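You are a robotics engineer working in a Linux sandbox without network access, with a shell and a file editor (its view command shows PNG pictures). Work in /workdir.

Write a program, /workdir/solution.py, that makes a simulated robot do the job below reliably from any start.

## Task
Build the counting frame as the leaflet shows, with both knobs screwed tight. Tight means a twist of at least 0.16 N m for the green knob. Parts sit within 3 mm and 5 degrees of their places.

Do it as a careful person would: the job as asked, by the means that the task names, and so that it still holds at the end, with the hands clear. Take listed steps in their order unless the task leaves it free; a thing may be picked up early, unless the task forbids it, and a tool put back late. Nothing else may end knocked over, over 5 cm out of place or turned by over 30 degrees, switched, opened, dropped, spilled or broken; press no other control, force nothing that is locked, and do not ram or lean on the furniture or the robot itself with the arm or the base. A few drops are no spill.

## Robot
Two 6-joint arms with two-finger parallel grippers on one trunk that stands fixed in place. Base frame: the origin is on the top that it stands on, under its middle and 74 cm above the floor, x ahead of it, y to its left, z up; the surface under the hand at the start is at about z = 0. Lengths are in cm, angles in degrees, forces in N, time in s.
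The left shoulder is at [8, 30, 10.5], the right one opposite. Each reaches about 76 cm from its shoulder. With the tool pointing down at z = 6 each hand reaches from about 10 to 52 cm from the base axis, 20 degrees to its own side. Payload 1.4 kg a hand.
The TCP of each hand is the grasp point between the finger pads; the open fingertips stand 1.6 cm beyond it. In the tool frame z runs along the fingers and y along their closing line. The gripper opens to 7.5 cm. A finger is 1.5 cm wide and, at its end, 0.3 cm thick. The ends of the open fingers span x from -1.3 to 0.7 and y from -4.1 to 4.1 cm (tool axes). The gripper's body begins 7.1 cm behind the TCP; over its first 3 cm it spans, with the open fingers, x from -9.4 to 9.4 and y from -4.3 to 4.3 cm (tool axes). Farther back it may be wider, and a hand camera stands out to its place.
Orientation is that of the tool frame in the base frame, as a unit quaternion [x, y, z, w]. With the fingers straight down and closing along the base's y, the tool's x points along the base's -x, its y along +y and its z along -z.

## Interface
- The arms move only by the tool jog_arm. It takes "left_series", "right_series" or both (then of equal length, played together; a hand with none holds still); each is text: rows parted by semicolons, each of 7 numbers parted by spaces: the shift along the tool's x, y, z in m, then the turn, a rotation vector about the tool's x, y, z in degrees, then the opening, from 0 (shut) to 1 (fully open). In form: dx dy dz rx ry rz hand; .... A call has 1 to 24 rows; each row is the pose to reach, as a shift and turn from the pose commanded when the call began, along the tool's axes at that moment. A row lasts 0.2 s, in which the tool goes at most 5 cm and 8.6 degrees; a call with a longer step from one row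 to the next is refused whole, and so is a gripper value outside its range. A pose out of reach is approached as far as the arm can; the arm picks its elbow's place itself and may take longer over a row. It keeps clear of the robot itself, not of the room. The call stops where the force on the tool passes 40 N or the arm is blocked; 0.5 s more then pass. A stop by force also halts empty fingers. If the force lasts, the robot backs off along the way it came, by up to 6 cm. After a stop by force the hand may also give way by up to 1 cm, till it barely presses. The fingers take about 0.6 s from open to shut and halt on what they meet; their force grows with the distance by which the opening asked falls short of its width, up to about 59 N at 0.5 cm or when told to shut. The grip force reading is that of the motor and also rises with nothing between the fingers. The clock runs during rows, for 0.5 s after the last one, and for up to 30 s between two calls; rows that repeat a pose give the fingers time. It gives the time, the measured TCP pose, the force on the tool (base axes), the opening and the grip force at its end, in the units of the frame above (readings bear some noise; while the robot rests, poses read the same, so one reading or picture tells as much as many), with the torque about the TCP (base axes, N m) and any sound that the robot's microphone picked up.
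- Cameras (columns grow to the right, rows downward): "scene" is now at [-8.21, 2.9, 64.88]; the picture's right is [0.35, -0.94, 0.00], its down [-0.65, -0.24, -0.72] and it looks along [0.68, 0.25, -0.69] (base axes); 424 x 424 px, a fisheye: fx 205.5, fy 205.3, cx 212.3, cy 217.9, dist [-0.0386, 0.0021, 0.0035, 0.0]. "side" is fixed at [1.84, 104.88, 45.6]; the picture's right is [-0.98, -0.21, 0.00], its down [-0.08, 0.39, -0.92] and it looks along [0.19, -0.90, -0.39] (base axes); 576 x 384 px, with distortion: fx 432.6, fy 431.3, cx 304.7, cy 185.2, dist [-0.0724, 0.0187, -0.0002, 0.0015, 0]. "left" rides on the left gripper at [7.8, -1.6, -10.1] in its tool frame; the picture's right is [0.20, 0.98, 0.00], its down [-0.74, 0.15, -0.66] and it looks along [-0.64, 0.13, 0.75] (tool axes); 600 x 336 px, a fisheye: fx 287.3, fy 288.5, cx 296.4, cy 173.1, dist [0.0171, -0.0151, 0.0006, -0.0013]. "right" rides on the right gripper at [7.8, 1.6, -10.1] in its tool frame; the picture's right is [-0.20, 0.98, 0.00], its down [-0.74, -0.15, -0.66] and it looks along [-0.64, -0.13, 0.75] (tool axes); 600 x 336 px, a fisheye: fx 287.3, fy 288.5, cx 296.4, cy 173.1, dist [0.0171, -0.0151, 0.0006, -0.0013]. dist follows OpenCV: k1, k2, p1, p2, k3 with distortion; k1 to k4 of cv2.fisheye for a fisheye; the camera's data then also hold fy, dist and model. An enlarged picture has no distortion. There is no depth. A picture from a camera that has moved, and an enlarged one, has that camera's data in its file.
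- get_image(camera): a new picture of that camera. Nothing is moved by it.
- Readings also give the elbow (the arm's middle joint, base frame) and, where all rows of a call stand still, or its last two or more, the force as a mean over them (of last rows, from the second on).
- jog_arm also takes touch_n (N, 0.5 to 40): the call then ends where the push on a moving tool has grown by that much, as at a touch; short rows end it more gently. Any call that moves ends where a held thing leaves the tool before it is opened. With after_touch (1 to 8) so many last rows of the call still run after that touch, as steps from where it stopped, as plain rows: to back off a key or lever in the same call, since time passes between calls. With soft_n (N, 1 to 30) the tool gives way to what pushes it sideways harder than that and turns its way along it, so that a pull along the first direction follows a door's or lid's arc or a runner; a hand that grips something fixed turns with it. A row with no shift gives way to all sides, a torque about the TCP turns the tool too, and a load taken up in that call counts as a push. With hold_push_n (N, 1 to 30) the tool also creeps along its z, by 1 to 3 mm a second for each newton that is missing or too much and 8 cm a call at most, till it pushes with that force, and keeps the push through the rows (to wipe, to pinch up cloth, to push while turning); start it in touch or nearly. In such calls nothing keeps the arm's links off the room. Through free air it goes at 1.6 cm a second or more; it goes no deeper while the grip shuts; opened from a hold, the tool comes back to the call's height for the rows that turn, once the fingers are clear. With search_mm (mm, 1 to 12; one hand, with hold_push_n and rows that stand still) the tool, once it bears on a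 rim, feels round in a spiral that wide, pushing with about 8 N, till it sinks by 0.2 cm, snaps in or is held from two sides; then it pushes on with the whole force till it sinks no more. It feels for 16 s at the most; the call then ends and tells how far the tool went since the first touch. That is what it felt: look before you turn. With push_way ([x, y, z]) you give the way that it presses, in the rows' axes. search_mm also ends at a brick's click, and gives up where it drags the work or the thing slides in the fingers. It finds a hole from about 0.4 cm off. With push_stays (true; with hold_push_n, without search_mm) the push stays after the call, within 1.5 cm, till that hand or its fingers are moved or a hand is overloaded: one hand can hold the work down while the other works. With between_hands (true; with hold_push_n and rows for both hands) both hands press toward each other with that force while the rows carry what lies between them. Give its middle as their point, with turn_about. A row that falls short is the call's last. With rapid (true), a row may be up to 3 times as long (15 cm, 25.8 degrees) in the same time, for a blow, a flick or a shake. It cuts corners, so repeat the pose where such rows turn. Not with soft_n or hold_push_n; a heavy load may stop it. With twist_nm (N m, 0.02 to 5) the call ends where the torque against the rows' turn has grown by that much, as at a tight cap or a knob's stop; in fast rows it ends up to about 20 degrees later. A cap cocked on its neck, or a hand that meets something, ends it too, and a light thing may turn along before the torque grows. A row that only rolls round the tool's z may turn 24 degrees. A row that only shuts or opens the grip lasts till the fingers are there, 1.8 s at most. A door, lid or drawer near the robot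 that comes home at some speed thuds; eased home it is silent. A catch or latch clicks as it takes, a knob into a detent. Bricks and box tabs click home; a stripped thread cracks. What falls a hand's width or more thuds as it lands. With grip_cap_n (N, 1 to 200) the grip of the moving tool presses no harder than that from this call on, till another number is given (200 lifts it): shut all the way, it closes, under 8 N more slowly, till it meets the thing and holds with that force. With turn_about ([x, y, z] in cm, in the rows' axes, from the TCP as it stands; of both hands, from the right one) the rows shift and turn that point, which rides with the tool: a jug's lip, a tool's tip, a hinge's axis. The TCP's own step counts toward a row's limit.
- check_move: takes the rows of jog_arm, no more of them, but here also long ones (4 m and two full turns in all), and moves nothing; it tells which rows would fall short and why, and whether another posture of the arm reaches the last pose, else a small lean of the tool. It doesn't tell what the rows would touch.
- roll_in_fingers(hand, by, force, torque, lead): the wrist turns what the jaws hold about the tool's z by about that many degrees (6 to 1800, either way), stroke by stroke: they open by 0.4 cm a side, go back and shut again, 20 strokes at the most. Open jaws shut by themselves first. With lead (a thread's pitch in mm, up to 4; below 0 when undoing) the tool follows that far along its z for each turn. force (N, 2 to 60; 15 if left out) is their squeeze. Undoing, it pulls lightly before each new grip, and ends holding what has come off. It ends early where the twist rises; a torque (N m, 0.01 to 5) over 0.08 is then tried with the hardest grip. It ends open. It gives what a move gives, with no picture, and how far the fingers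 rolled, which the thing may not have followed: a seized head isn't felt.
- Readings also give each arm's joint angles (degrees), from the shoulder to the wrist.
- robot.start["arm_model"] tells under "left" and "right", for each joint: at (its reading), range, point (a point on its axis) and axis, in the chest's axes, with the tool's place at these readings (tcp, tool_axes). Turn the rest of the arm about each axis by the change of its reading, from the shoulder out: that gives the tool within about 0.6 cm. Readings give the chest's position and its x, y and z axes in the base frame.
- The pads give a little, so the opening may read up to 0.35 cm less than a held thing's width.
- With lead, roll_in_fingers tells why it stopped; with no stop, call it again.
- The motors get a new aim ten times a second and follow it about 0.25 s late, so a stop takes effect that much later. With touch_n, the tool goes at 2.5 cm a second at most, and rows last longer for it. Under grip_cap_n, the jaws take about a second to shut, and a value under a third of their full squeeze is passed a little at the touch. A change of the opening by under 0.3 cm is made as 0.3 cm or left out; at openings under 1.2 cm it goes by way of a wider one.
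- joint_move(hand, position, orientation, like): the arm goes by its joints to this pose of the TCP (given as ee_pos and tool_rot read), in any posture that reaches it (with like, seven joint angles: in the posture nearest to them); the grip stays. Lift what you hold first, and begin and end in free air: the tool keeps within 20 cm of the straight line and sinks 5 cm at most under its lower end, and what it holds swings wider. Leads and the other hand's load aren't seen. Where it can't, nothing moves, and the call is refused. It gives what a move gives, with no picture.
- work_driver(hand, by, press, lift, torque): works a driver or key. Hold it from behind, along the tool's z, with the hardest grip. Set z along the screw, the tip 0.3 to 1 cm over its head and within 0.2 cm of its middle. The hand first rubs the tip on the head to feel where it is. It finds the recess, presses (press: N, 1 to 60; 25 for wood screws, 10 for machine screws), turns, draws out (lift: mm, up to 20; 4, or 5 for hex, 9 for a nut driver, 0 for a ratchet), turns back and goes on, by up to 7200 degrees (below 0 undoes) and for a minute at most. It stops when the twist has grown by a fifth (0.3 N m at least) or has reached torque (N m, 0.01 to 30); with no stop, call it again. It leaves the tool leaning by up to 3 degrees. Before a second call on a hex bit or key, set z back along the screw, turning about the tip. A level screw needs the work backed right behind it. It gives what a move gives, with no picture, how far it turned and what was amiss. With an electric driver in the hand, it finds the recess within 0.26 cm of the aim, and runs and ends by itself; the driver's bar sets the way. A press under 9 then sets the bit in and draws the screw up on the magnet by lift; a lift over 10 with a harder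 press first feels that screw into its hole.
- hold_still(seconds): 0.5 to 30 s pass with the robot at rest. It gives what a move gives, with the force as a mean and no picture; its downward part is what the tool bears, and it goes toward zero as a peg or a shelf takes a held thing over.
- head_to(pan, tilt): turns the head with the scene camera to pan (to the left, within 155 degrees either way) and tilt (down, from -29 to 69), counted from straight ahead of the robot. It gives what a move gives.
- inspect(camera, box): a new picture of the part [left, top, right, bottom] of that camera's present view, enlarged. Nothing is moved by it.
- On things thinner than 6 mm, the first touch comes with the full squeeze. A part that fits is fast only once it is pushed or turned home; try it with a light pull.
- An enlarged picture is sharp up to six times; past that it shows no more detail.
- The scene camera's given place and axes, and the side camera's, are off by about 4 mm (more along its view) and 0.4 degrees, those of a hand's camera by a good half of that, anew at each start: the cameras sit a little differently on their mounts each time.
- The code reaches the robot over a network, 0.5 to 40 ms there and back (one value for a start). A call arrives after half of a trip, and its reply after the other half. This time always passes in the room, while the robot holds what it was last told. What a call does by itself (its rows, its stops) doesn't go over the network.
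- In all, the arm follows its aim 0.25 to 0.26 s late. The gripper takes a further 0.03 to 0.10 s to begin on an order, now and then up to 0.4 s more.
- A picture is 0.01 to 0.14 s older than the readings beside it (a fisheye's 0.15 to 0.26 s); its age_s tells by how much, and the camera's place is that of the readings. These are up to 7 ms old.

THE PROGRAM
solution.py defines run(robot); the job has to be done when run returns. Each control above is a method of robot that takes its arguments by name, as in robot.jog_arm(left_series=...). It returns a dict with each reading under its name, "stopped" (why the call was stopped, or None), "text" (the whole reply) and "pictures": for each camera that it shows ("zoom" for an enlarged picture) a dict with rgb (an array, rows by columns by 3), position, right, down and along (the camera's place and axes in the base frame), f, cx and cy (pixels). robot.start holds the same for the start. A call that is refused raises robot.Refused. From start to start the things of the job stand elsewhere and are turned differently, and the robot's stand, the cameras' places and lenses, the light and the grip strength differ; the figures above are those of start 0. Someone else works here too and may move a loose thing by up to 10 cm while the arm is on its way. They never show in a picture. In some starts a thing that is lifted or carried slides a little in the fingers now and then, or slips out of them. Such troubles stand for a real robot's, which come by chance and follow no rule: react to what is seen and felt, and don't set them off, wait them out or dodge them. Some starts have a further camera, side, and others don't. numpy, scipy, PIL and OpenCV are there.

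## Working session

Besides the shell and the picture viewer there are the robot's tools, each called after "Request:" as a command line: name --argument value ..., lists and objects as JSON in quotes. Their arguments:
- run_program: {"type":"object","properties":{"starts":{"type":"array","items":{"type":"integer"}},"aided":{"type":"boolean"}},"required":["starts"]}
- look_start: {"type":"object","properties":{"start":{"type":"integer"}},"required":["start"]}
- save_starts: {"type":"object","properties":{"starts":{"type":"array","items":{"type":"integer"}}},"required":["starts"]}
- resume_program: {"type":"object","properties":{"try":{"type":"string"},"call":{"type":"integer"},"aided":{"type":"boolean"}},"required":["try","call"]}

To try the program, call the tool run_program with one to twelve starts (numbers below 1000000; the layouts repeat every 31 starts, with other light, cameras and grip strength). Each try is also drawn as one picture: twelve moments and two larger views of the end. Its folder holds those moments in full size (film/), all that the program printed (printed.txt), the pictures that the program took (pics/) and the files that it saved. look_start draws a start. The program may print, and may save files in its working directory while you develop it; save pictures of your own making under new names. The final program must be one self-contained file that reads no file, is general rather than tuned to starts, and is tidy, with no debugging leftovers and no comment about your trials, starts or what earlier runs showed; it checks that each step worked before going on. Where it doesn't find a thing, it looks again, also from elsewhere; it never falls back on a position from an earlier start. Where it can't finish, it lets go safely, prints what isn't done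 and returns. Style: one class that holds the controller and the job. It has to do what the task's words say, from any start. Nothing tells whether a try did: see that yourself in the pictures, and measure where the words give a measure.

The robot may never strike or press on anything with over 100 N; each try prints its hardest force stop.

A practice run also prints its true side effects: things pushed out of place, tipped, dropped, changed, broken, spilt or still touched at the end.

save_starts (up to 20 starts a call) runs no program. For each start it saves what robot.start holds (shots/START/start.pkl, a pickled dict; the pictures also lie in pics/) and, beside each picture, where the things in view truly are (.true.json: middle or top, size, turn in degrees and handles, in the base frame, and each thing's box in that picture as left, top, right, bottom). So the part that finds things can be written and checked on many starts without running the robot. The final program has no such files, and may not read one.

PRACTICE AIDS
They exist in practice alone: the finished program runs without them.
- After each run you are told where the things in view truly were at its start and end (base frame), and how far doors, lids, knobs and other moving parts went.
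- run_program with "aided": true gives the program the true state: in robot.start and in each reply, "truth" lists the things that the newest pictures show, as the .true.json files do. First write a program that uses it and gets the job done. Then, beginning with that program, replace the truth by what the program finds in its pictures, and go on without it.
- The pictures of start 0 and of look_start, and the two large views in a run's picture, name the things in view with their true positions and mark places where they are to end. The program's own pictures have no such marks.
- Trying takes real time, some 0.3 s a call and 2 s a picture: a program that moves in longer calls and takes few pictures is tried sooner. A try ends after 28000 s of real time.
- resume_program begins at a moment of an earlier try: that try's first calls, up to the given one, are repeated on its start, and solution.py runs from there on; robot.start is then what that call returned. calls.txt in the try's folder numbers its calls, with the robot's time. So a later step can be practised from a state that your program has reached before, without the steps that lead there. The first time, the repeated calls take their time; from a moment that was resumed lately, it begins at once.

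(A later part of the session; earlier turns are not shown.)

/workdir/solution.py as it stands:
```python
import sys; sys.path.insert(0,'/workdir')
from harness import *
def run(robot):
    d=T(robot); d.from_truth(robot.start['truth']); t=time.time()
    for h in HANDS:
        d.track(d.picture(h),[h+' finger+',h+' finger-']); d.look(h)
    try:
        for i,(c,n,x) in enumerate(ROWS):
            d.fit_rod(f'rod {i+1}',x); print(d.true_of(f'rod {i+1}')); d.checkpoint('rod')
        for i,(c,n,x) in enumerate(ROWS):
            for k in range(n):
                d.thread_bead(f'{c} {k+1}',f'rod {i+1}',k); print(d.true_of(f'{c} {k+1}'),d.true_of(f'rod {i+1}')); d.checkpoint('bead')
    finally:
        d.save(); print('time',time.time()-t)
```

```bash
cd /workdir; ls; wc -l src/*.py harness.py solution.py; cat src/a_head.py src/b_state.py
```

```text
__pycache__
ana.py
build.sh
core.py
dev.py
harness.py
kin.py
mont.py
pics
runs
shots
solution.py
src
start0
t1.py
t10.py
t11.py
t12.py
t13.py
t14.py
t2.py
t3.py
t4.py
t5.py
t6.py
t7.py
t8.py
t9.py
vis0.py
  166 src/a_head.py
  179 src/b_state.py
  127 src/c_motion.py
  254 src/d_vision.py
  141 src/e_plan.py
  151 src/f_handle.py
   30 src/g_job.py
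   90 harness.py
   14 solution.py
 1152 total
"""Builds the counting frame: three rods, nine beads, the top rail and two knobs.

One Kalman filter holds the poses of all parts together with the errors of the
arms and cameras. It is fed with the parts' outlines as the cameras see them,
and every grip and fit is steered by it.

Lengths are in cm, angles in degrees, and poses are 4 x 4 matrices.
"""
import cv2
import numpy as np
from scipy.sparse.csgraph import shortest_path
from scipy.spatial import ConvexHull
from scipy.spatial.transform import Rotation

HANDS = ('left', 'right')
JOINTS = [0, 1, 3, 4, 5, 6]             # the entries of a joint reading that move
UP = np.array([0.0, 0.0, 1.0])
FULL_OPENING = 7.5
SHOULDER = np.eye(6)[1]                 # the joint that lifts and lowers the whole arm
JOINT_MARGIN = np.array([4, 4, 4, 3.5, 8, 4])
SEAT = np.array([-0.25, 0.0, 0.9])      # where on the pads a part is held, in the tool's frame
PLAY = 0.25                             # by which a joint may differ from its reading from move to move
FREE = np.inf
MAST = np.array([(0, 0, 2, 5.5), (0, 0, 8, 4.5)] + [(-0.15 * z, 0, z, 3.0) for z in range(12, 50, 4)])    # as balls

# The parts. The base's x runs from the "2" hole to the "4" hole, with the digits on its -y side.
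PLATE_TOP = 2.4
HOLE_FLOOR = 0.7
POST_X = 9.8
POST_TOP = 15.5
STUD_TOP = 18.6
ROD_LENGTH = 16.0
HOLDER_PITCH = 4.5
HOLDER_FLOOR = 0.5
HOLDER_TOP = 2.5
TRAY_FLOOR = 0.5
BEAD_HEIGHT = 2.6
RAIL_HEIGHT = 1.7
KNOB_HEIGHT = 2.4
ROWS = (('red', 2, -5.0), ('yellow', 3, 0.0), ('blue', 4, 5.0))     # colour, beads, x of the hole


def unit(v):
    v = np.asarray(v, float)
    return v / (np.linalg.norm(v, axis=-1, keepdims=True) + 1e-12)


def turn(vector):
    """The rotation matrix of a rotation vector."""
    return Rotation.from_rotvec(vector, degrees=True).as_matrix()


def turn_vector(matrix):
    return Rotation.from_matrix(matrix).as_rotvec(degrees=True)


def pose(position=(0, 0, 0), rotation=np.eye(3)):
    position, rotation = np.asarray(position, float), np.asarray(rotation, float)
    result = np.zeros(np.broadcast_shapes(position.shape[:-1], rotation.shape[:-2]) + (4, 4))
    result[..., :3, :3], result[..., :3, 3], result[..., 3, 3] = rotation, position, 1
    return result


def upright(position, yaw=0.0):
    return pose(position, turn(np.multiply.outer(yaw, UP)))


def inverse(frame):
    return np.linalg.inv(frame)


def carry(frame, points):
    """Points of a frame (or of each of several frames), given in its parent's."""
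    points = np.asarray(points, float)
    origin = frame[..., :3, 3] if points.ndim == 1 else frame[..., None, :3, 3]
    return points @ np.swapaxes(frame[..., :3, :3], -1, -2) + origin


def heading(vector):
    return np.degrees(np.arctan2(vector[..., 1], vector[..., 0]))


def lean(frame):
    """The angle between a frame's z and the vertical."""
    return np.degrees(np.arccos(np.clip(frame[2, 2], -1, 1)))


def twists(frame):
    """The twists, as columns, of unit shifts along and unit turns about a frame's axes."""
    axes = frame[:3, :3]
    rate = np.radians(axes)
    return np.block([[axes, np.cross(frame[:3, 3], rate.T).T], [np.zeros((3, 3)), rate]])


def tool_rotation(azimuth, tilt):
    """Fingers down, then tilted outward toward the azimuth; they close on a level line."""
    azimuth, tilt = np.broadcast_arrays(azimuth, tilt)
    angles = np.stack([azimuth, -tilt], -1)
    return Rotation.from_euler('ZY', angles, degrees=True).as_matrix() @ np.diag([-1.0, 1.0, -1.0])


def solid(points, paint=None):
    """A convex solid. One with a paint is tracked by its outline; the paint 'hole' marks a hole's mouth."""
    points = np.array(points, float)
    planes = np.unique(ConvexHull(points).equations.round(4), axis=0)
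    low, high = points.min(0), points.max(0)
    return dict(points=points, planes=planes, paint=paint, middle=(low + high) / 2, half=(high - low) / 2)


def block(half_x, half_y, foot, top, paint=None):
    return solid([(x, y, z) for x in (-half_x, half_x) for y in (-half_y, half_y) for z in (foot, top)], paint)


def lathe(profile, paint=None, x=0.0, sides=24):
    """A turned solid from its (radius, z) profile."""
    angles = np.linspace(0, 2 * np.pi, sides, endpoint=False)
    scale = 1 + (np.pi / sides) ** 2 / 3
    return solid([(x + scale * r * np.cos(a), scale * r * np.sin(a), z) for r, z in profile for a in angles], paint)


def finger(side):
    """A finger as two convex pieces, with its pad in the plane y = 0."""
    cuts = ((1.6, -0.65, 0.45, 0.0, 0.28), (-1.3, -2.9, 0.7, 0.04, 0.65),
            (-4.3, -5.2, 0.93, 0.1, 1.9), (-7.0, -7.3, 1.1, 0.15, 2.4))     # z, x range, y range
    rings = [[(x, side * y, z) for x in (x0, x1) for y in (y0, y1)] for z, x0, x1, y0, y1 in cuts]
    return [solid(rings[0] + rings[1], 'dark'), solid(rings[1] + rings[2] + rings[3])]


def bead(paint):
    heights = 1.5 * np.sin(np.linspace(-1.048, 1.048, 11))
    return [lathe([(np.sqrt(1.5 ** 2 - z ** 2), z) for z in heights], paint)]


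SHAPES = {
    'base': [block(11.8, 4.0, 0, PLATE_TOP, 'wood')]
    + [lathe([(0.9, PLATE_TOP), (0.9, POST_TOP - 0.12), (0.78, POST_TOP)], 'wood', x) for x in (-POST_X, POST_X)]
    + [lathe([(0.29, POST_TOP), (0.29, STUD_TOP - 0.08), (0.22, STUD_TOP)], 'steel', x) for x in (-POST_X, POST_X)]
    + [lathe([(0.55, PLATE_TOP - 0.12), (0.55, PLATE_TOP - 0.1)], 'hole', x) for _, _, x in ROWS],
    'rod': [lathe([(0.35, 0), (0.5, 0.15), (0.5, ROD_LENGTH - 0.15), (0.35, ROD_LENGTH)], 'wood')],
    'rail': [block(11.8, 1.6, 0, RAIL_HEIGHT, 'wood')],
    'knob': [lathe([(0.95, -1.2), (1.25, -0.75), (1.39, -0.25), (1.39, 0.25), (1.15, 0.8), (0.7, 1.12), (0.3, 1.2)],
                   'green')],
    'red': bead('red'), 'yellow': bead('yellow'), 'blue': bead('blue'),
    'holder': [block(7.0, 3.3, 0, HOLDER_TOP)],
    'tray': [block(11.25, 11.25, 0, TRAY_FLOOR)],
    'leaflet': [block(21, 1, 0, 31)],
    'finger+': finger(1), 'finger-': finger(-1),
    'palm': [solid([(x, y, z) for x in (-9, 0) for y in (-4.5, 4.5) for z in (-10, -6.9)])],
    'eye': [],
}

# How each kind of part is handled: its width in the fingers, the opening to come with, how far it is
# lifted, and the grips to choose from, as (height on the part, tilt of the tool).
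BALL_GRIPS = [(0, tilt) for tilt in (14, 20, 27, 35, 43)]
HANDLING = {
    'rod': dict(width=1.0, opening=3.0, lift=3.0, grips=[(14, 14), (12.5, 8), (12.5, 14), (12.5, 20), (11, 26), (14, 26)]),
    'rail': dict(width=3.2, opening=5.2, lift=3.0, grips=[(1.3, tilt) for tilt in (14, 20, 27, 35, 43, 50)]),
    'knob': dict(width=2.75, opening=4.6, lift=3.0, grips=BALL_GRIPS),
    **{colour: dict(width=3.0, opening=4.6, lift=3.5, grips=BALL_GRIPS) for colour, _, _ in ROWS},
}


class Trouble(Exception):
    """A step did not work."""


class FrameBuilder:
    """The controller and the job."""

    def __init__(self, robot):
        self.robot = robot
        self.random = np.random.default_rng(0)
        self.cov = np.zeros((0, 0))     # of all errors that the filter estimates
        self.slots = {}                 # where a thing's errors are in cov
        self.things = {}                # name: kind, parent, pose in the parent's frame
        self.arms = {}
        self.lenses = {}
        self.head = np.eye(4)           # the scene camera's pose as the robot gives it
        self.reading = robot.start
        for hand in HANDS:
            self.add_arm(hand)
        self.take_reading(robot.start)
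        for eye in ('scene',) + HANDS:
            self.add_camera(eye)

    # ---- The estimated state -------------------------------------------------------------

    def reserve(self, name, spread):
        if name not in self.slots:
            self.slots[name] = len(self.cov) + np.arange(6)
            self.cov = np.pad(self.cov, (0, 6))
        slot = self.slots[name]
        self.cov[slot, :] = self.cov[:, slot] = 0
        self.cov[slot, slot] = np.square(spread)

    def add_arm(self, hand):
        model = self.reading['arm_model'][hand]
        chest = np.array(self.reading['chest position'])
        axes, points = unit(np.array(model['axis'])[JOINTS]), np.array(model['point'])[JOINTS] + chest
        screws = np.zeros((6, 4, 4))
        screws[:, :3, :3] = np.cross(np.eye(3)[None], axes[:, None])
        screws[:, :3, 3] = np.cross(points, axes)
        tool = pose(np.array(model['tcp']) + chest, turn(turn_vector(np.array(model['tool_axes']).T)))
        limits = np.array(model['range'])[JOINTS]
        self.arms[hand] = dict(
            axes=axes, points=points, screws=screws, tool=tool, at=np.array(model['at'])[JOINTS],
            low=limits[:, 0] + JOINT_MARGIN, high=limits[:, 1] - JOINT_MARGIN,
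            bias=np.zeros(6), play=np.zeros(6), angles=np.array(model['at'])[JOINTS],
            command=self.read_pose(hand), way=np.zeros(6), trim=np.zeros(6), opening=FULL_OPENING, held=None)
        self.reserve((hand, 'bias'), [1.2, 1.2, 1.2, 1.8, 1.8, 1.8])
        self.reserve((hand, 'play'), [PLAY] * 6)
        for kind in ('finger+', 'finger-', 'palm'):
            self.things[f'{hand} {kind}'] = dict(kind=kind, parent=hand, pose=np.eye(4))

    def add_camera(self, eye):
        view = self.make_view(eye, self.robot.start['pictures'][eye])
        self.lenses[eye] = {key: view[key] for key in ('focal', 'centre', 'fisheye', 'size', 'tint')}
        if eye == 'scene':
            self.head = view['given']
            self.put(eye + ' eye', 'eye', np.eye(4), [0.3, 0.3, 0.5, 0.35, 0.35, 0.35], 'head')
        else:
            mount = self.arms[eye]['mount'] = inverse(self.where(eye)) @ view['given']
            self.put(eye + ' eye', 'eye', mount, [0.17, 0.17, 0.25, 0.2, 0.2, 0.2], eye)

    def put(self, name, kind, local, spread, parent=None):
        """Enters a thing anew, with the spread of its shift and turn in its own axes."""
        self.things[name] = dict(kind=kind, parent=parent, pose=local)
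        self.reserve(name, spread)

    def loosen(self, name, spread, frame=None):
        """Lets a thing have shifted and turned by about so much, in its own or another frame."""
        own = self.where(name)
        link = np.linalg.solve(twists(own), twists(own if frame is None else frame)) * spread
        self.cov[np.ix_(self.slots[name], self.slots[name])] += link @ link.T

    def where(self, name):
        """The estimated true pose of a thing or of a hand's TCP."""
        if name is None:
            return np.eye(4)
        if name == 'head':
            return self.head
        if name in HANDS:
            return self.tool_pose(name, self.true_angles(name))
        thing = self.things[name]
        return self.where(thing['parent']) @ thing['pose']

    def true_angles(self, hand):
        arm = self.arms[hand]
        return arm['angles'] + arm['bias'] + arm['play']

    def sway(self, name):
        """The twist that each of the filter's errors gives to a thing."""
        result = np.zeros((6, len(self.cov)))
        if name in HANDS:
            axes, points = self.joint_axes(name, self.chain(name, self.true_angles(name)))
            for part in ('bias', 'play'):
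                result[:, self.slots[name, part]] = np.radians(np.hstack([np.cross(points, axes), axes]).T)
        elif name in self.things:
            result = self.sway(self.things[name]['parent'])
            if name in self.slots:
                result[:, self.slots[name]] = twists(self.where(name))
        return result

    def correct(self, errors):
        for name, slot in self.slots.items():
            step = errors[slot]
            if name in self.things:
                self.things[name]['pose'] = self.things[name]['pose'] @ pose(step[:3], turn(step[3:]))
            elif name[0] in HANDS:
                self.arms[name[0]][name[1]] = self.arms[name[0]][name[1]] + step

    def attach(self, name, parent):
        """From now on a thing moves with another."""
        own = self.where(name)
        link = np.eye(len(self.cov))
        link[self.slots[name]] = np.linalg.solve(twists(own), self.sway(name) - self.sway(parent))
        self.cov = link @ self.cov @ link.T
        self.things[name].update(parent=parent, pose=inverse(self.where(parent)) @ own)

    def pin(self, name, point, other, place, spread):
        """Tells the filter that a point of a thing lies at a place of another, along the axes given a spread."""
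        frame, point = self.where(other), carry(self.where(name), point)
        known = np.isfinite(spread)
        sway = self.sway(name) - self.sway(other)
        rates = (frame[:3, :3].T @ (sway[:3] + np.cross(sway[3:].T, point).T))[known]
        gain = self.cov @ rates.T @ np.linalg.inv(rates @ self.cov @ rates.T + np.diag(np.square(spread)[known]))
        self.correct(gain @ (place - carry(inverse(frame), point))[known])
        self.cov -= gain @ rates @ self.cov

    def doubt(self, name, other, point):
        """The spread, along x, y and z, of one thing's place against another's at a point."""
        sway = self.sway(name) - self.sway(other)
        shift = sway[:3] + np.cross(sway[3:].T, point).T
        return np.sqrt(np.abs(np.diag(shift @ self.cov @ shift.T)))

    def named(self, *kinds):
        return [name for name, thing in self.things.items() if thing['kind'] in kinds]

    # ---- Kinematics ----------------------------------------------------------------------

    def chain(self, hand, angles):
        """How each link has moved from its pose in the arm's model."""
        arm = self.arms[hand]
        change = np.radians(angles - arm['at'])[..., None, None]
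        links = np.eye(4) + np.sin(change) * arm['screws'] + (1 - np.cos(change)) * (arm['screws'] @ arm['screws'])
        for i in range(1, 6):
            links[..., i, :, :] = links[..., i - 1, :, :] @ links[..., i, :, :]
        return links

    def joint_axes(self, hand, links):
        arm = self.arms[hand]
        rotations = links[..., :3, :3]
        return ((rotations @ arm['axes'][..., None])[..., 0],
                (rotations @ arm['points'][..., None])[..., 0] + links[..., :3, 3])

    def tool_pose(self, hand, angles):
        return self.chain(hand, angles)[..., 5, :, :] @ self.arms[hand]['tool']

    def solve(self, hand, poses, seed=None):
        """Joint angles for tool poses, and their distance from the joints' limits (below 0: out of reach)."""
        arm = self.arms[hand]
        poses = np.reshape(poses, (-1, 4, 4))
        if seed is None:
            bearing = heading(poses[:, :3, 3] - arm['points'][0])
            roll = (heading(poses[:, :3, 1]) - 90 - bearing + 180) % 360 - 180
            seed = np.tile([0.0, 10, 90, 60, 90, 0], (len(poses), 1))
            seed[:, 0], seed[:, 5] = bearing * arm['axes'][0, 2], roll * arm['axes'][5, 2]
        angles = np.array(np.broadcast_to(seed, (len(poses), 6)), float)
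        weights = np.array([1, 1, 1, 20, 20, 20.0])
        for _ in range(30):
            links = self.chain(hand, angles)
            now = links[:, 5] @ arm['tool']
            axes, points = self.joint_axes(hand, links)
            error = weights * np.hstack([poses[:, :3, 3] - now[:, :3, 3], np.radians(
                turn_vector(poses[:, :3, :3] @ now[:, :3, :3].transpose(0, 2, 1)))])
            if np.abs(error).max() < 1e-3:
                break
            rates = weights * np.concatenate([np.cross(axes, now[:, None, :3, 3] - points), axes], 2)
            step = np.degrees(np.linalg.solve(rates @ rates.transpose(0, 2, 1) + 0.5 * np.eye(6),
                                              rates @ error[..., None])[..., 0])
            angles += step * np.minimum(1, 25 / (np.abs(step).max(1, keepdims=True) + 1e-9))
        motors = angles - arm['bias']
        margin = np.minimum(motors - arm['low'], arm['high'] - motors).min(1)
        return angles, np.where(np.abs(error).max(1) < 0.02, margin, -99.0)
```

```bash
cd /workdir; cat src/c_motion.py src/d_vision.py
```

```text
    # ---- Motion --------------------------------------------------------------------------

    def read_pose(self, hand):
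        return pose(self.reading[hand + '_ee_pos'], Rotation.from_quat(self.reading[hand + '_tool_rot']).as_matrix())

    def width(self, hand):
        return self.reading[hand + '_gripper_width']

    def take_reading(self, reply, moved=None):
        self.reading = reply
        for hand, arm in self.arms.items():
            # The TCP is read more finely than the joints, so it sets their last digit.
            coarse = np.array(reply[hand + '_joint angles'])[JOINTS]
            position = reply[hand + '_ee_pos']
            angles = self.solve(hand, pose(position, self.tool_pose(hand, coarse)[:3, :3]), coarse)[0][0]
            if hand == moved:
                # A joint that has moved has taken up its play anew.
                kept = 0.94 * np.exp(-np.abs(angles - arm['angles']) / 8)
                slot = self.slots[hand, 'play']
                self.cov[slot, :] *= kept[:, None]
                self.cov[:, slot] *= kept
                self.cov[slot, slot] += PLAY ** 2 * (1 - kept ** 2)
                arm['play'] = arm['play'] * kept
            arm['angles'] = angles
            for kind, side in (('finger+', 0.5), ('finger-', -0.5)):
                self.things[f'{hand} {kind}']['pose'] = pose([0, side * self.width(hand), 0])

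    def send(self, hand, commands, rest=1, **options):
        """Plays commanded tool poses as rows. Returns False if the robot cut the move short."""
        arm = self.arms[hand]
        poses = []
        for goal in commands:
            last = poses[-1] if poses else arm['command']
            step = inverse(last) @ goal
            shift, vector = step[:3, 3], turn_vector(step[:3, :3])
            count = int(max(np.linalg.norm(shift) / 4.8, np.linalg.norm(vector) / 8.3)) + 1
            poses += [last @ pose(shift * i / count, turn(vector * i / count)) for i in range(1, count + 1)]
        poses += [poses[-1]] * rest
        while poses:
            steps = inverse(arm['command']) @ np.array(poses[:24])
            vectors = turn_vector(steps[:, :3, :3])
            count = int(np.argmax(np.append(np.linalg.norm(vectors, axis=1) > 150, True)))
            rows = np.column_stack([steps[:, :3, 3] / 100, vectors, np.full(len(steps), arm['opening'] / FULL_OPENING)])
            text = '; '.join(' '.join(f'{value:.6f}' for value in row) for row in rows[:count])
            reply = self.robot.jog_arm(**{hand + '_series': text}, **options)
            self.take_reading(reply, hand)
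            if reply['stopped'] or 'out of reach' in reply['text']:
                arm['command'], arm['way'] = self.read_pose(hand), np.zeros(6)
                return False
            arm['command'], poses = poses[count - 1], poses[count:]
        return True

    def friction(self, hand, angles):
        """By how much each joint trails its command, and how far it sags under it."""
        axes, points = self.joint_axes(hand, self.chain(hand, angles))
        reach = ((points[2] + points[3]) / 2 - points[1]) @ np.cross(axes[1], UP)
        return (np.array([0.41, 0.43 + 0.042 * abs(reach), 0.94, 0.93, 0.82, 0.76]),
                np.array([0, -0.01 * reach, -0.2, 0, -0.05, 0]) + self.arms[hand]['trim'])

    def follow(self, hand, path, rest=1, **options):
        """Moves through true joint angles; each command leads its joint by the friction's lag."""
        arm = self.arms[hand]
        mark, commands = arm['angles'].copy(), []
        for angles in np.reshape(path, (-1, 6)) - arm['bias'] - arm['play']:
            moved = np.abs(angles - mark) > 0.15
            arm['way'], mark = np.where(moved, np.sign(angles - mark), arm['way']), np.where(moved, angles, mark)
            lag, sag = self.friction(hand, angles)
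            commands.append(angles + sag + arm['way'] * lag)
        return self.send(hand, self.tool_pose(hand, np.array(commands)), rest, **options)

    def levers(self, hand, point):
        """How far a point that the hand carries goes for a degree of each joint."""
        axes, points = self.joint_axes(hand, self.chain(hand, self.true_angles(hand)))
        return np.radians(np.cross(axes, point - points))

    def astray(self, hand, posture, points):
        """How far carried points are off the arc on which the shoulder takes them to a posture."""
        error = (posture - self.true_angles(hand)) * (1 - SHOULDER)
        return max(np.linalg.norm(np.cross(error @ levers, unit(levers[1])))
                   for levers in (self.levers(hand, point) for point in points))

    def settle(self, hand, posture, points, within):
        """Rocks all joints but the shoulder into a posture with a dying swing, which friction cannot hold up."""
        arm = self.arms[hand]
        levers = self.levers(hand, np.mean(points, axis=0))
        signs = np.array([1, 0, 1, -1, -np.sign(levers[0] @ levers[4]), 1])
        swing = np.append(np.linspace(3.2, 0.9, 12) * (-1.0) ** np.arange(12), 0)
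        for _ in range(4):
            if self.astray(hand, posture, points) < within and not arm['way'].any():
                break
            wanted = np.where(SHOULDER, arm['angles'], posture - arm['bias'] - arm['play'])
            lag, sag = self.friction(hand, wanted)
            arm['way'] = np.zeros(6)
            self.send(hand, self.tool_pose(hand, wanted + sag + np.outer(swing, signs * lag)), 0)
            arm['trim'] = np.clip(arm['trim'] + 0.6 * (wanted - arm['angles']) * (1 - SHOULDER), -0.5, 0.5)

    def nod(self, hand, angle):
        """Turns the shoulder alone to a true angle. Returns how far short of it the TCP has stopped, downward."""
        arm = self.arms[hand]
        command = self.solve(hand, arm['command'], arm['angles'])[0][0]
        change = angle - self.true_angles(hand)[1]
        lag, sag = self.friction(hand, arm['angles'])
        lever = np.linalg.norm(self.levers(hand, self.where(hand)[:3, 3])[1])
        commands = np.tile(command, (int(abs(change) * lever / 0.4) + 1, 1))
        commands[:, 1] = arm['angles'][1] + sag[1] + np.sign(change) * lag[1] + np.linspace(0, change, len(commands) + 1)[1:]
        self.send(hand, self.tool_pose(hand, commands))
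        return (angle - self.true_angles(hand)[1]) * lever

    def line(self, hand, goal, step):
        """True joint angles along the straight way from here to a tool pose."""
        start = self.where(hand)
        shift, vector = goal[:3, 3] - start[:3, 3], turn_vector(goal[:3, :3] @ start[:3, :3].T)
        count = int(max(np.linalg.norm(shift) / step, np.linalg.norm(vector) / (3 * step))) + 1
        part = np.arange(1, count + 1)[:, None] / count
        poses = pose(start[:3, 3] + part * shift, turn(part * vector) @ start[:3, :3])
        path, margins = self.solve(hand, poses, self.true_angles(hand))
        if margins.min() < -2.5:
            raise Trouble(f'the {hand} hand cannot reach {goal[:3, 3].round(1)}')
        return path

    def glide(self, hand, goal, step=0.8, rest=1, **options):
        return self.follow(hand, self.line(hand, goal, step), rest, **options)

    def set_opening(self, hand, opening, **options):
        self.arms[hand]['opening'] = opening
        self.send(hand, [self.arms[hand]['command']], 0, **options)

    # ---- Pictures ------------------------------------------------------------------------

    def make_view(self, eye, picture):
        rgb = picture['rgb'].astype(np.float32)
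        axes = np.array([picture['right'], picture['down'], picture['along']]).T
        red, green, blue = np.log(cv2.GaussianBlur(rgb, (0, 0), 0.8) + 12).transpose(2, 0, 1)
        greenness, warmth = 2 * green - red - blue, red - blue
        if eye in self.lenses:
            tint = self.lenses[eye]['tint']
        else:
            grey = (np.abs(greenness) < 0.12) & (warmth < 0.08) & (warmth > -0.3) & (green > 3.9)
            tint = float(np.median(greenness[grey])) if grey.sum() > 500 else 0.0
        return dict(eye=eye, rgb=rgb, given=pose(picture['position'], turn(turn_vector(axes))),
                    focal=np.array([picture['f'], picture.get('fy', picture['f'])]),
                    centre=np.array([picture['cx'], picture['cy']]), size=np.array(rgb.shape[1::-1]),
                    fisheye=picture['dist'] if picture.get('model') == 'fisheye' else None,
                    tint=tint, greenness=greenness - tint, warmth=warmth, level=green, paints={})

    def picture(self, eye, points=None):
        """A new view from a camera: all of it, or enlarged round some points."""
        if points is None:
            picture = self.robot.get_image(camera=eye)['pictures'][eye]
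        else:
            lens = self.lenses[eye]
            pixels = self.project(lens, self.where(eye + ' eye'), np.reshape(points, (-1, 3)))
            pixels = np.clip(pixels, 0, lens['size'])
            half = np.clip(np.ptp(pixels, axis=0).max() / 2 + 10, lens['size'].max() / 12, lens['size'].min() / 2 - 1)
            middle = np.clip((pixels.min(0) + pixels.max(0)) / 2, half, lens['size'] - half)
            box = [int(value) for value in np.concatenate([middle - half, middle + half])]
            picture = self.robot.inspect(camera=eye, box=box)['pictures']['zoom']
        view = self.make_view(eye, picture)
        if eye == 'scene':
            self.head = view['given']
        else:
            arm = self.arms[eye]
            arm['angles'] = self.solve(eye, view['given'] @ inverse(arm['mount']), arm['angles'])[0][0]
        return view

    def turn_head(self, point):
        offset = np.asarray(point) - self.head[:3, 3]
        pan, tilt = heading(offset), np.degrees(np.arctan2(-offset[2], np.hypot(*offset[:2])))
        if unit(offset) @ self.head[:3, 2] < np.cos(np.radians(12)):
            self.take_reading(self.robot.head_to(pan=float(pan), tilt=float(min(tilt, 68))))
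            self.take_reading(self.robot.hold_still(seconds=0.5))
            self.picture('scene')
            self.loosen('scene eye', [0.02, 0.02, 0.02, 0.03, 0.03, 0.03])

    @staticmethod
    def project(lens, camera, points):
        local = (points - camera[:3, 3]) @ camera[:3, :3]
        if lens['fisheye'] is None:
            return lens['centre'] + lens['focal'] * local[..., :2] / np.maximum(local[..., 2:], 1e-3)
        radius = np.linalg.norm(local[..., :2], axis=-1, keepdims=True) + 1e-9
        angle = np.arctan2(radius, local[..., 2:])
        bent = angle * np.polyval(np.append(lens['fisheye'][::-1], 1), np.minimum(angle ** 2, 2))
        return lens['centre'] + lens['focal'] * local[..., :2] / radius * bent

    @staticmethod
    def sample(image, pixels):
        grid = pixels.reshape(-1, pixels.shape[-2], 2).astype(np.float32)
        values = cv2.remap(image, grid, None, cv2.INTER_LINEAR, borderMode=cv2.BORDER_REPLICATE)
        return values.reshape(pixels.shape[:-1] + image.shape[2:])

    @staticmethod
    def paint_map(view, paint):
        """How well each pixel's colour fits a paint, from 0 to 1."""
        if paint not in view['paints']:
            def rise(values, low, high):
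                return np.clip((values - low) / (high - low), 0, 1)
            green, warm, level = view['greenness'], view['warmth'], view['level']
            view['paints'][paint] = {
                'wood': lambda: rise(green, 0.0, 0.07) * rise(green, 0.45, 0.3) * rise(warm, 0.08, 0.2),
                'red': lambda: rise(green, -0.2, -0.4) * rise(warm, 0.15, 0.4),
                'yellow': lambda: rise(green, 0.2, 0.4) * rise(warm, 0.3, 0.6),
                'blue': lambda: rise(warm, -0.3, -0.55),
                'green': lambda: rise(green, 0.2, 0.45) * rise(warm, 0.35, 0.15),
                'dark': lambda: rise(np.abs(green), 0.25, 0.12) * rise(warm, 0.3, 0.15) * rise(level, 5.1, 4.8),
                'steel': lambda: rise(np.abs(green), 0.25, 0.12) * rise(warm, 0.2, 0.05),
                'hole': lambda: rise(cv2.blur(level, (45, 45)) - level, 0.1, 0.4),
                'white': lambda: rise(np.abs(green), 0.12, 0.06) * rise(warm, 0.2, 0.1) * rise(level, 4.6, 4.85),
            }[paint]().astype(np.float32)
        return view['paints'][paint]

    # ---- Tracking by outlines ------------------------------------------------------------

    def placed_solids(self):
        frames = {name: self.where(name) for name in self.things}
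        return [(name, frames[name], part) for name, thing in self.things.items() for part in SHAPES[thing['kind']]]

    @staticmethod
    def hidden(eye, points, solids, owners):
        """Which points lie behind one of the solids, other than the one that they belong to."""
        result = np.zeros(len(points), bool)
        rays = points - eye
        lengths = np.linalg.norm(rays, axis=1)
        for index, (_, frame, part) in enumerate(solids):
            if part['paint'] == 'hole':
                continue
            middle = carry(frame, part['middle']) - eye
            near = np.linalg.norm(np.cross(rays, middle), axis=1) < (np.linalg.norm(part['half']) + 0.2) * lengths
            near = np.flatnonzero(near & ~result & (owners != index))
            planes = part['planes']
            room = 0.06 - planes[:, :3] @ carry(inverse(frame), eye) - planes[:, 3]
            slopes = rays[near] @ frame[:3, :3] @ planes[:, :3].T + 1e-9
            enter = np.where(slopes < 0, room / slopes, 0).max(1)
            leave = np.where(slopes > 0, room / slopes, 9).min(1)
            result[near] = (enter < leave) & (enter < 1)
        return result

    def outline(self, view, names, spacing=5):
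        """Points on the visible outlines of things, with their outward directions and their owners."""
        camera = self.where(view['eye'] + ' eye')
        eye = camera[:3, 3]
        solids = self.placed_solids()
        found = [np.zeros((0, 7))]
        for index, (name, frame, part) in enumerate(solids):
            if name not in names or part['paint'] is None:
                continue
            corners = carry(frame, part['points'])
            rays = unit(corners - eye)
            ahead = unit(rays.mean(0))
            if (rays @ ahead).min() < 0.1 or (rays @ camera[:3, 2]).max() < 0.3:
                continue
            across = unit(np.cross(ahead, [0.31, 0.53, 0.79]))
            flat = rays @ np.array([across, np.cross(ahead, across)]).T / (rays @ ahead)[:, None]
            ring = cv2.convexHull((1000 * flat).astype(np.float32), returnPoints=False)[:, 0]
            after = np.roll(ring, -1)
            run = np.append(0, np.cumsum(np.linalg.norm(rays[after] - rays[ring], axis=1))) * view['focal'][0]
            count = int(np.clip(run[-1] / spacing, 12, 1500))
            at = np.interp((np.arange(count) + 0.5) * run[-1] / count, run, np.arange(len(run)))
            side = at.astype(int)
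            first, second = corners[ring[side]], corners[after[side]]
            weight = (at - side) / np.linalg.norm(second - eye, axis=1)
            weight /= weight + (1 - at + side) / np.linalg.norm(first - eye, axis=1)
            outward = unit(np.cross(first - eye, second - eye))
            outward *= -np.sign(outward @ ahead)[:, None]
            found.append(np.column_stack([first + weight[:, None] * (second - first), outward, np.full(count, index)]))
        found = np.vstack(found)
        pixels = self.project(view, camera, found[:, :3])
        found = found[np.all((pixels > 4) & (pixels < view['size'] - 5), axis=1)
                      & (unit(found[:, :3] - eye) @ camera[:3, 2] > 0.45)]
        owners = found[:, 6].astype(int)
        edge = dict(points=found[:, :3], outward=found[:, 3:6], owners=owners,
                    names=np.array([name for name, _, _ in solids])[owners],
                    paints=np.array([str(part['paint']) for _, _, part in solids])[owners])
        nearer = 0.5 * (edge['paints'] == 'hole')[:, None] * unit(eye - edge['points'])
        seen = ~self.hidden(eye, edge['points'] + nearer, solids, owners)
        return {key: values[seen] for key, values in edge.items()}

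    def linearise(self, view, edge):
        """The outline's pixels, their outward normals, and how the filter's errors would move them."""
        camera, points = self.where(view['eye'] + ' eye'), edge['points']
        pixels = self.project(view, camera, points)
        slopes = np.stack([(self.project(view, camera, points + 1e-4 * axis) - pixels) * 1e4 for axis in np.eye(3)], 2)
        along = unit((slopes @ np.cross(edge['outward'], points - camera[:3, 3])[..., None])[..., 0])
        normals = np.column_stack([-along[:, 1], along[:, 0]])
        normals *= np.sign(np.einsum('ni,nij,nj->n', normals, slopes, edge['outward']))[:, None]
        by_twist = np.concatenate([slopes, np.cross(points[:, None], slopes)], 2)
        flow = np.zeros((len(points), 2, len(self.cov)))
        own = self.sway(view['eye'] + ' eye')
        for name in set(edge['names']):
            flow[edge['names'] == name] = by_twist[edge['names'] == name] @ (self.sway(name) - own)
        return pixels, normals, flow

    def paint_at(self, view, paints, pixels):
        """The fit of each outline point's paint at its row of pixels."""
        values = np.zeros(pixels.shape[:-1], np.float32)
        for paint in set(paints):
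            values[paints == paint] = self.sample(self.paint_map(view, paint), pixels[paints == paint])
        return values

    def search(self, view, names, root):
        """Tries out many likely errors and returns those under which the outlines fit the colours best."""
        edge = self.outline(view, names)
        if len(edge['points']) < 8:
            return np.zeros(len(root))
        chosen = self.random.permutation(len(edge['points']))[:350]
        edge = {key: values[chosen] for key, values in edge.items()}
        pixels, normals, flow = self.linearise(view, edge)
        _, sizes, modes = np.linalg.svd(flow.reshape(-1, len(root)) @ root, full_matrices=False)
        sizes = sizes / np.sqrt(len(pixels))
        modes = root @ modes[:min(8, np.sum(sizes > 1.2))].T
        count = modes.shape[1]
        if not count:
            return np.zeros(len(root))
        moves = (flow @ modes).astype(np.float32)
        best, spread = np.zeros((1, count)), 1.4 * (sizes[:count] / sizes[0]) ** 0.5
        for scale in (1, 0.5, 0.25, 0.12, 0.06):
            tries = best[self.random.integers(len(best), size=700)]
            tries = np.vstack([best, tries + self.random.normal(size=tries.shape) * scale * spread])
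            shifted = pixels[:, None] + (moves @ tries.T.astype(np.float32)).transpose(0, 2, 1)
            step = max(2.5, 0.25 * scale * sizes[0]) * normals[:, None]
            fit = self.paint_at(view, edge['paints'], shifted - step) - self.paint_at(view, edge['paints'], shifted + step)
            score = 60 * fit.mean(0) - 0.5 * np.sum(tries ** 2, axis=1)
            best, spread = tries[np.argsort(-score)[:12]], 1.4 * (sizes[0] / sizes[:count]) ** 0.5
        return modes @ best[0]

    def find_edges(self, view, edge, pixels, normals, reach):
        """Along each normal, the offset of the likeliest edge and how far it can be trusted."""
        offsets = np.arange(-np.ceil(reach) - 4, np.ceil(reach) + 4.1, 0.5)
        line = pixels[:, None] + offsets[:, None] * normals[:, None]
        along = 1.5 * np.column_stack([-normals[:, 1], normals[:, 0]])[:, None]
        colours = sum(self.sample(view['rgb'], line + side * along) for side in (-1, 0, 1)) / 3
        colours = cv2.GaussianBlur(colours, (9, 1), 1.5)
        change = colours[:, 2:] - colours[:, :-2]
        change = 2.5 * change - 1.5 * change.mean(2, keepdims=True)
        strength = np.linalg.norm(change, axis=2) / (colours.mean((1, 2))[:, None] + 20)
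        paint = self.paint_at(view, edge['paints'], line)
        before, peak, after = strength[:, 4:-6], strength[:, 5:-5], strength[:, 6:-4]
        inside, outside = np.maximum(paint[:, :-12], paint[:, 2:-10]), paint[:, 12:]
        trust = (peak >= before) * (peak > after) * peak ** 2 / (peak ** 2 + 0.07 ** 2) * inside * (1 - 0.6 * outside)
        offsets = offsets[6:-6]
        pick = np.arange(len(pixels)), np.argmax(trust * peak ** 0.3 * np.exp(-(offsets / reach) ** 2), axis=1)
        bend = np.minimum(before[pick] - 2 * peak[pick] + after[pick], -1e-6)
        return offsets[pick[1]] + np.clip(0.25 * (before[pick] - after[pick]) / bend, -0.5, 0.5), trust[pick]

    def track(self, view, names=None):
        """Updates the filter from the outlines in a view. Returns the share of each outline that was found."""
        if names is None:
            names = [name for name in self.things if name in self.slots]
        values, vectors = np.linalg.eigh(self.cov)
        root = (vectors * np.sqrt(np.abs(values)))[:, values > 1e-7]
        total = self.search(view, names, root)
        self.correct(total)
        support, count = {}, root.shape[1]
        for reach in (10, 7, 5, 3.5, 2.5, 2.5):
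            edge = self.outline(view, names)
            if len(edge['points']) < 8:
                break
            pixels, normals, flow = self.linearise(view, edge)
            rates = np.einsum('ni,nij->nj', normals, flow)
            eye = self.where(view['eye'] + ' eye')[:3, 3]
            size = view['focal'][0] / np.linalg.norm(edge['points'] - eye, axis=1)       # pixels to the cm
            reach *= max(1, np.median(size) / 35)
            offsets, trust = self.find_edges(view, edge, pixels, normals, reach)
            offsets += rates @ total
            # In any one view, each solid may look a little too large or small, and a little shifted.
            quirks = np.column_stack([np.hypot(0.35, 0.015 * size), normals * np.hypot(0.15, 0.015 * size)[:, None]])
            owned = edge['owners'][:, None] == np.unique(edge['owners'])
            design = np.hstack([rates @ root, (owned[:, :, None] * quirks[:, None]).reshape(len(pixels), -1)])
            misfit = offsets - rates @ total
            for _ in range(3):
                weights = trust / (1 + (misfit / (0.45 * reach)) ** 2) ** 2
                weighted = design.T * (weights / (0.7 ** 2 + (0.03 * size) ** 2))
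                information = weighted @ design + np.eye(len(weighted))
                solution = np.linalg.solve(information, weighted @ offsets)
                misfit = offsets - design @ solution
            self.correct(root @ solution[:count] - total)
            total = root @ solution[:count]
            self.cov = root @ np.linalg.inv(information)[:count, :count] @ root.T
            support = {str(name): (float(weights[edge['names'] == name].mean()), int(np.sum(edge['names'] == name)))
                       for name in set(edge['names'])}
        return support
```

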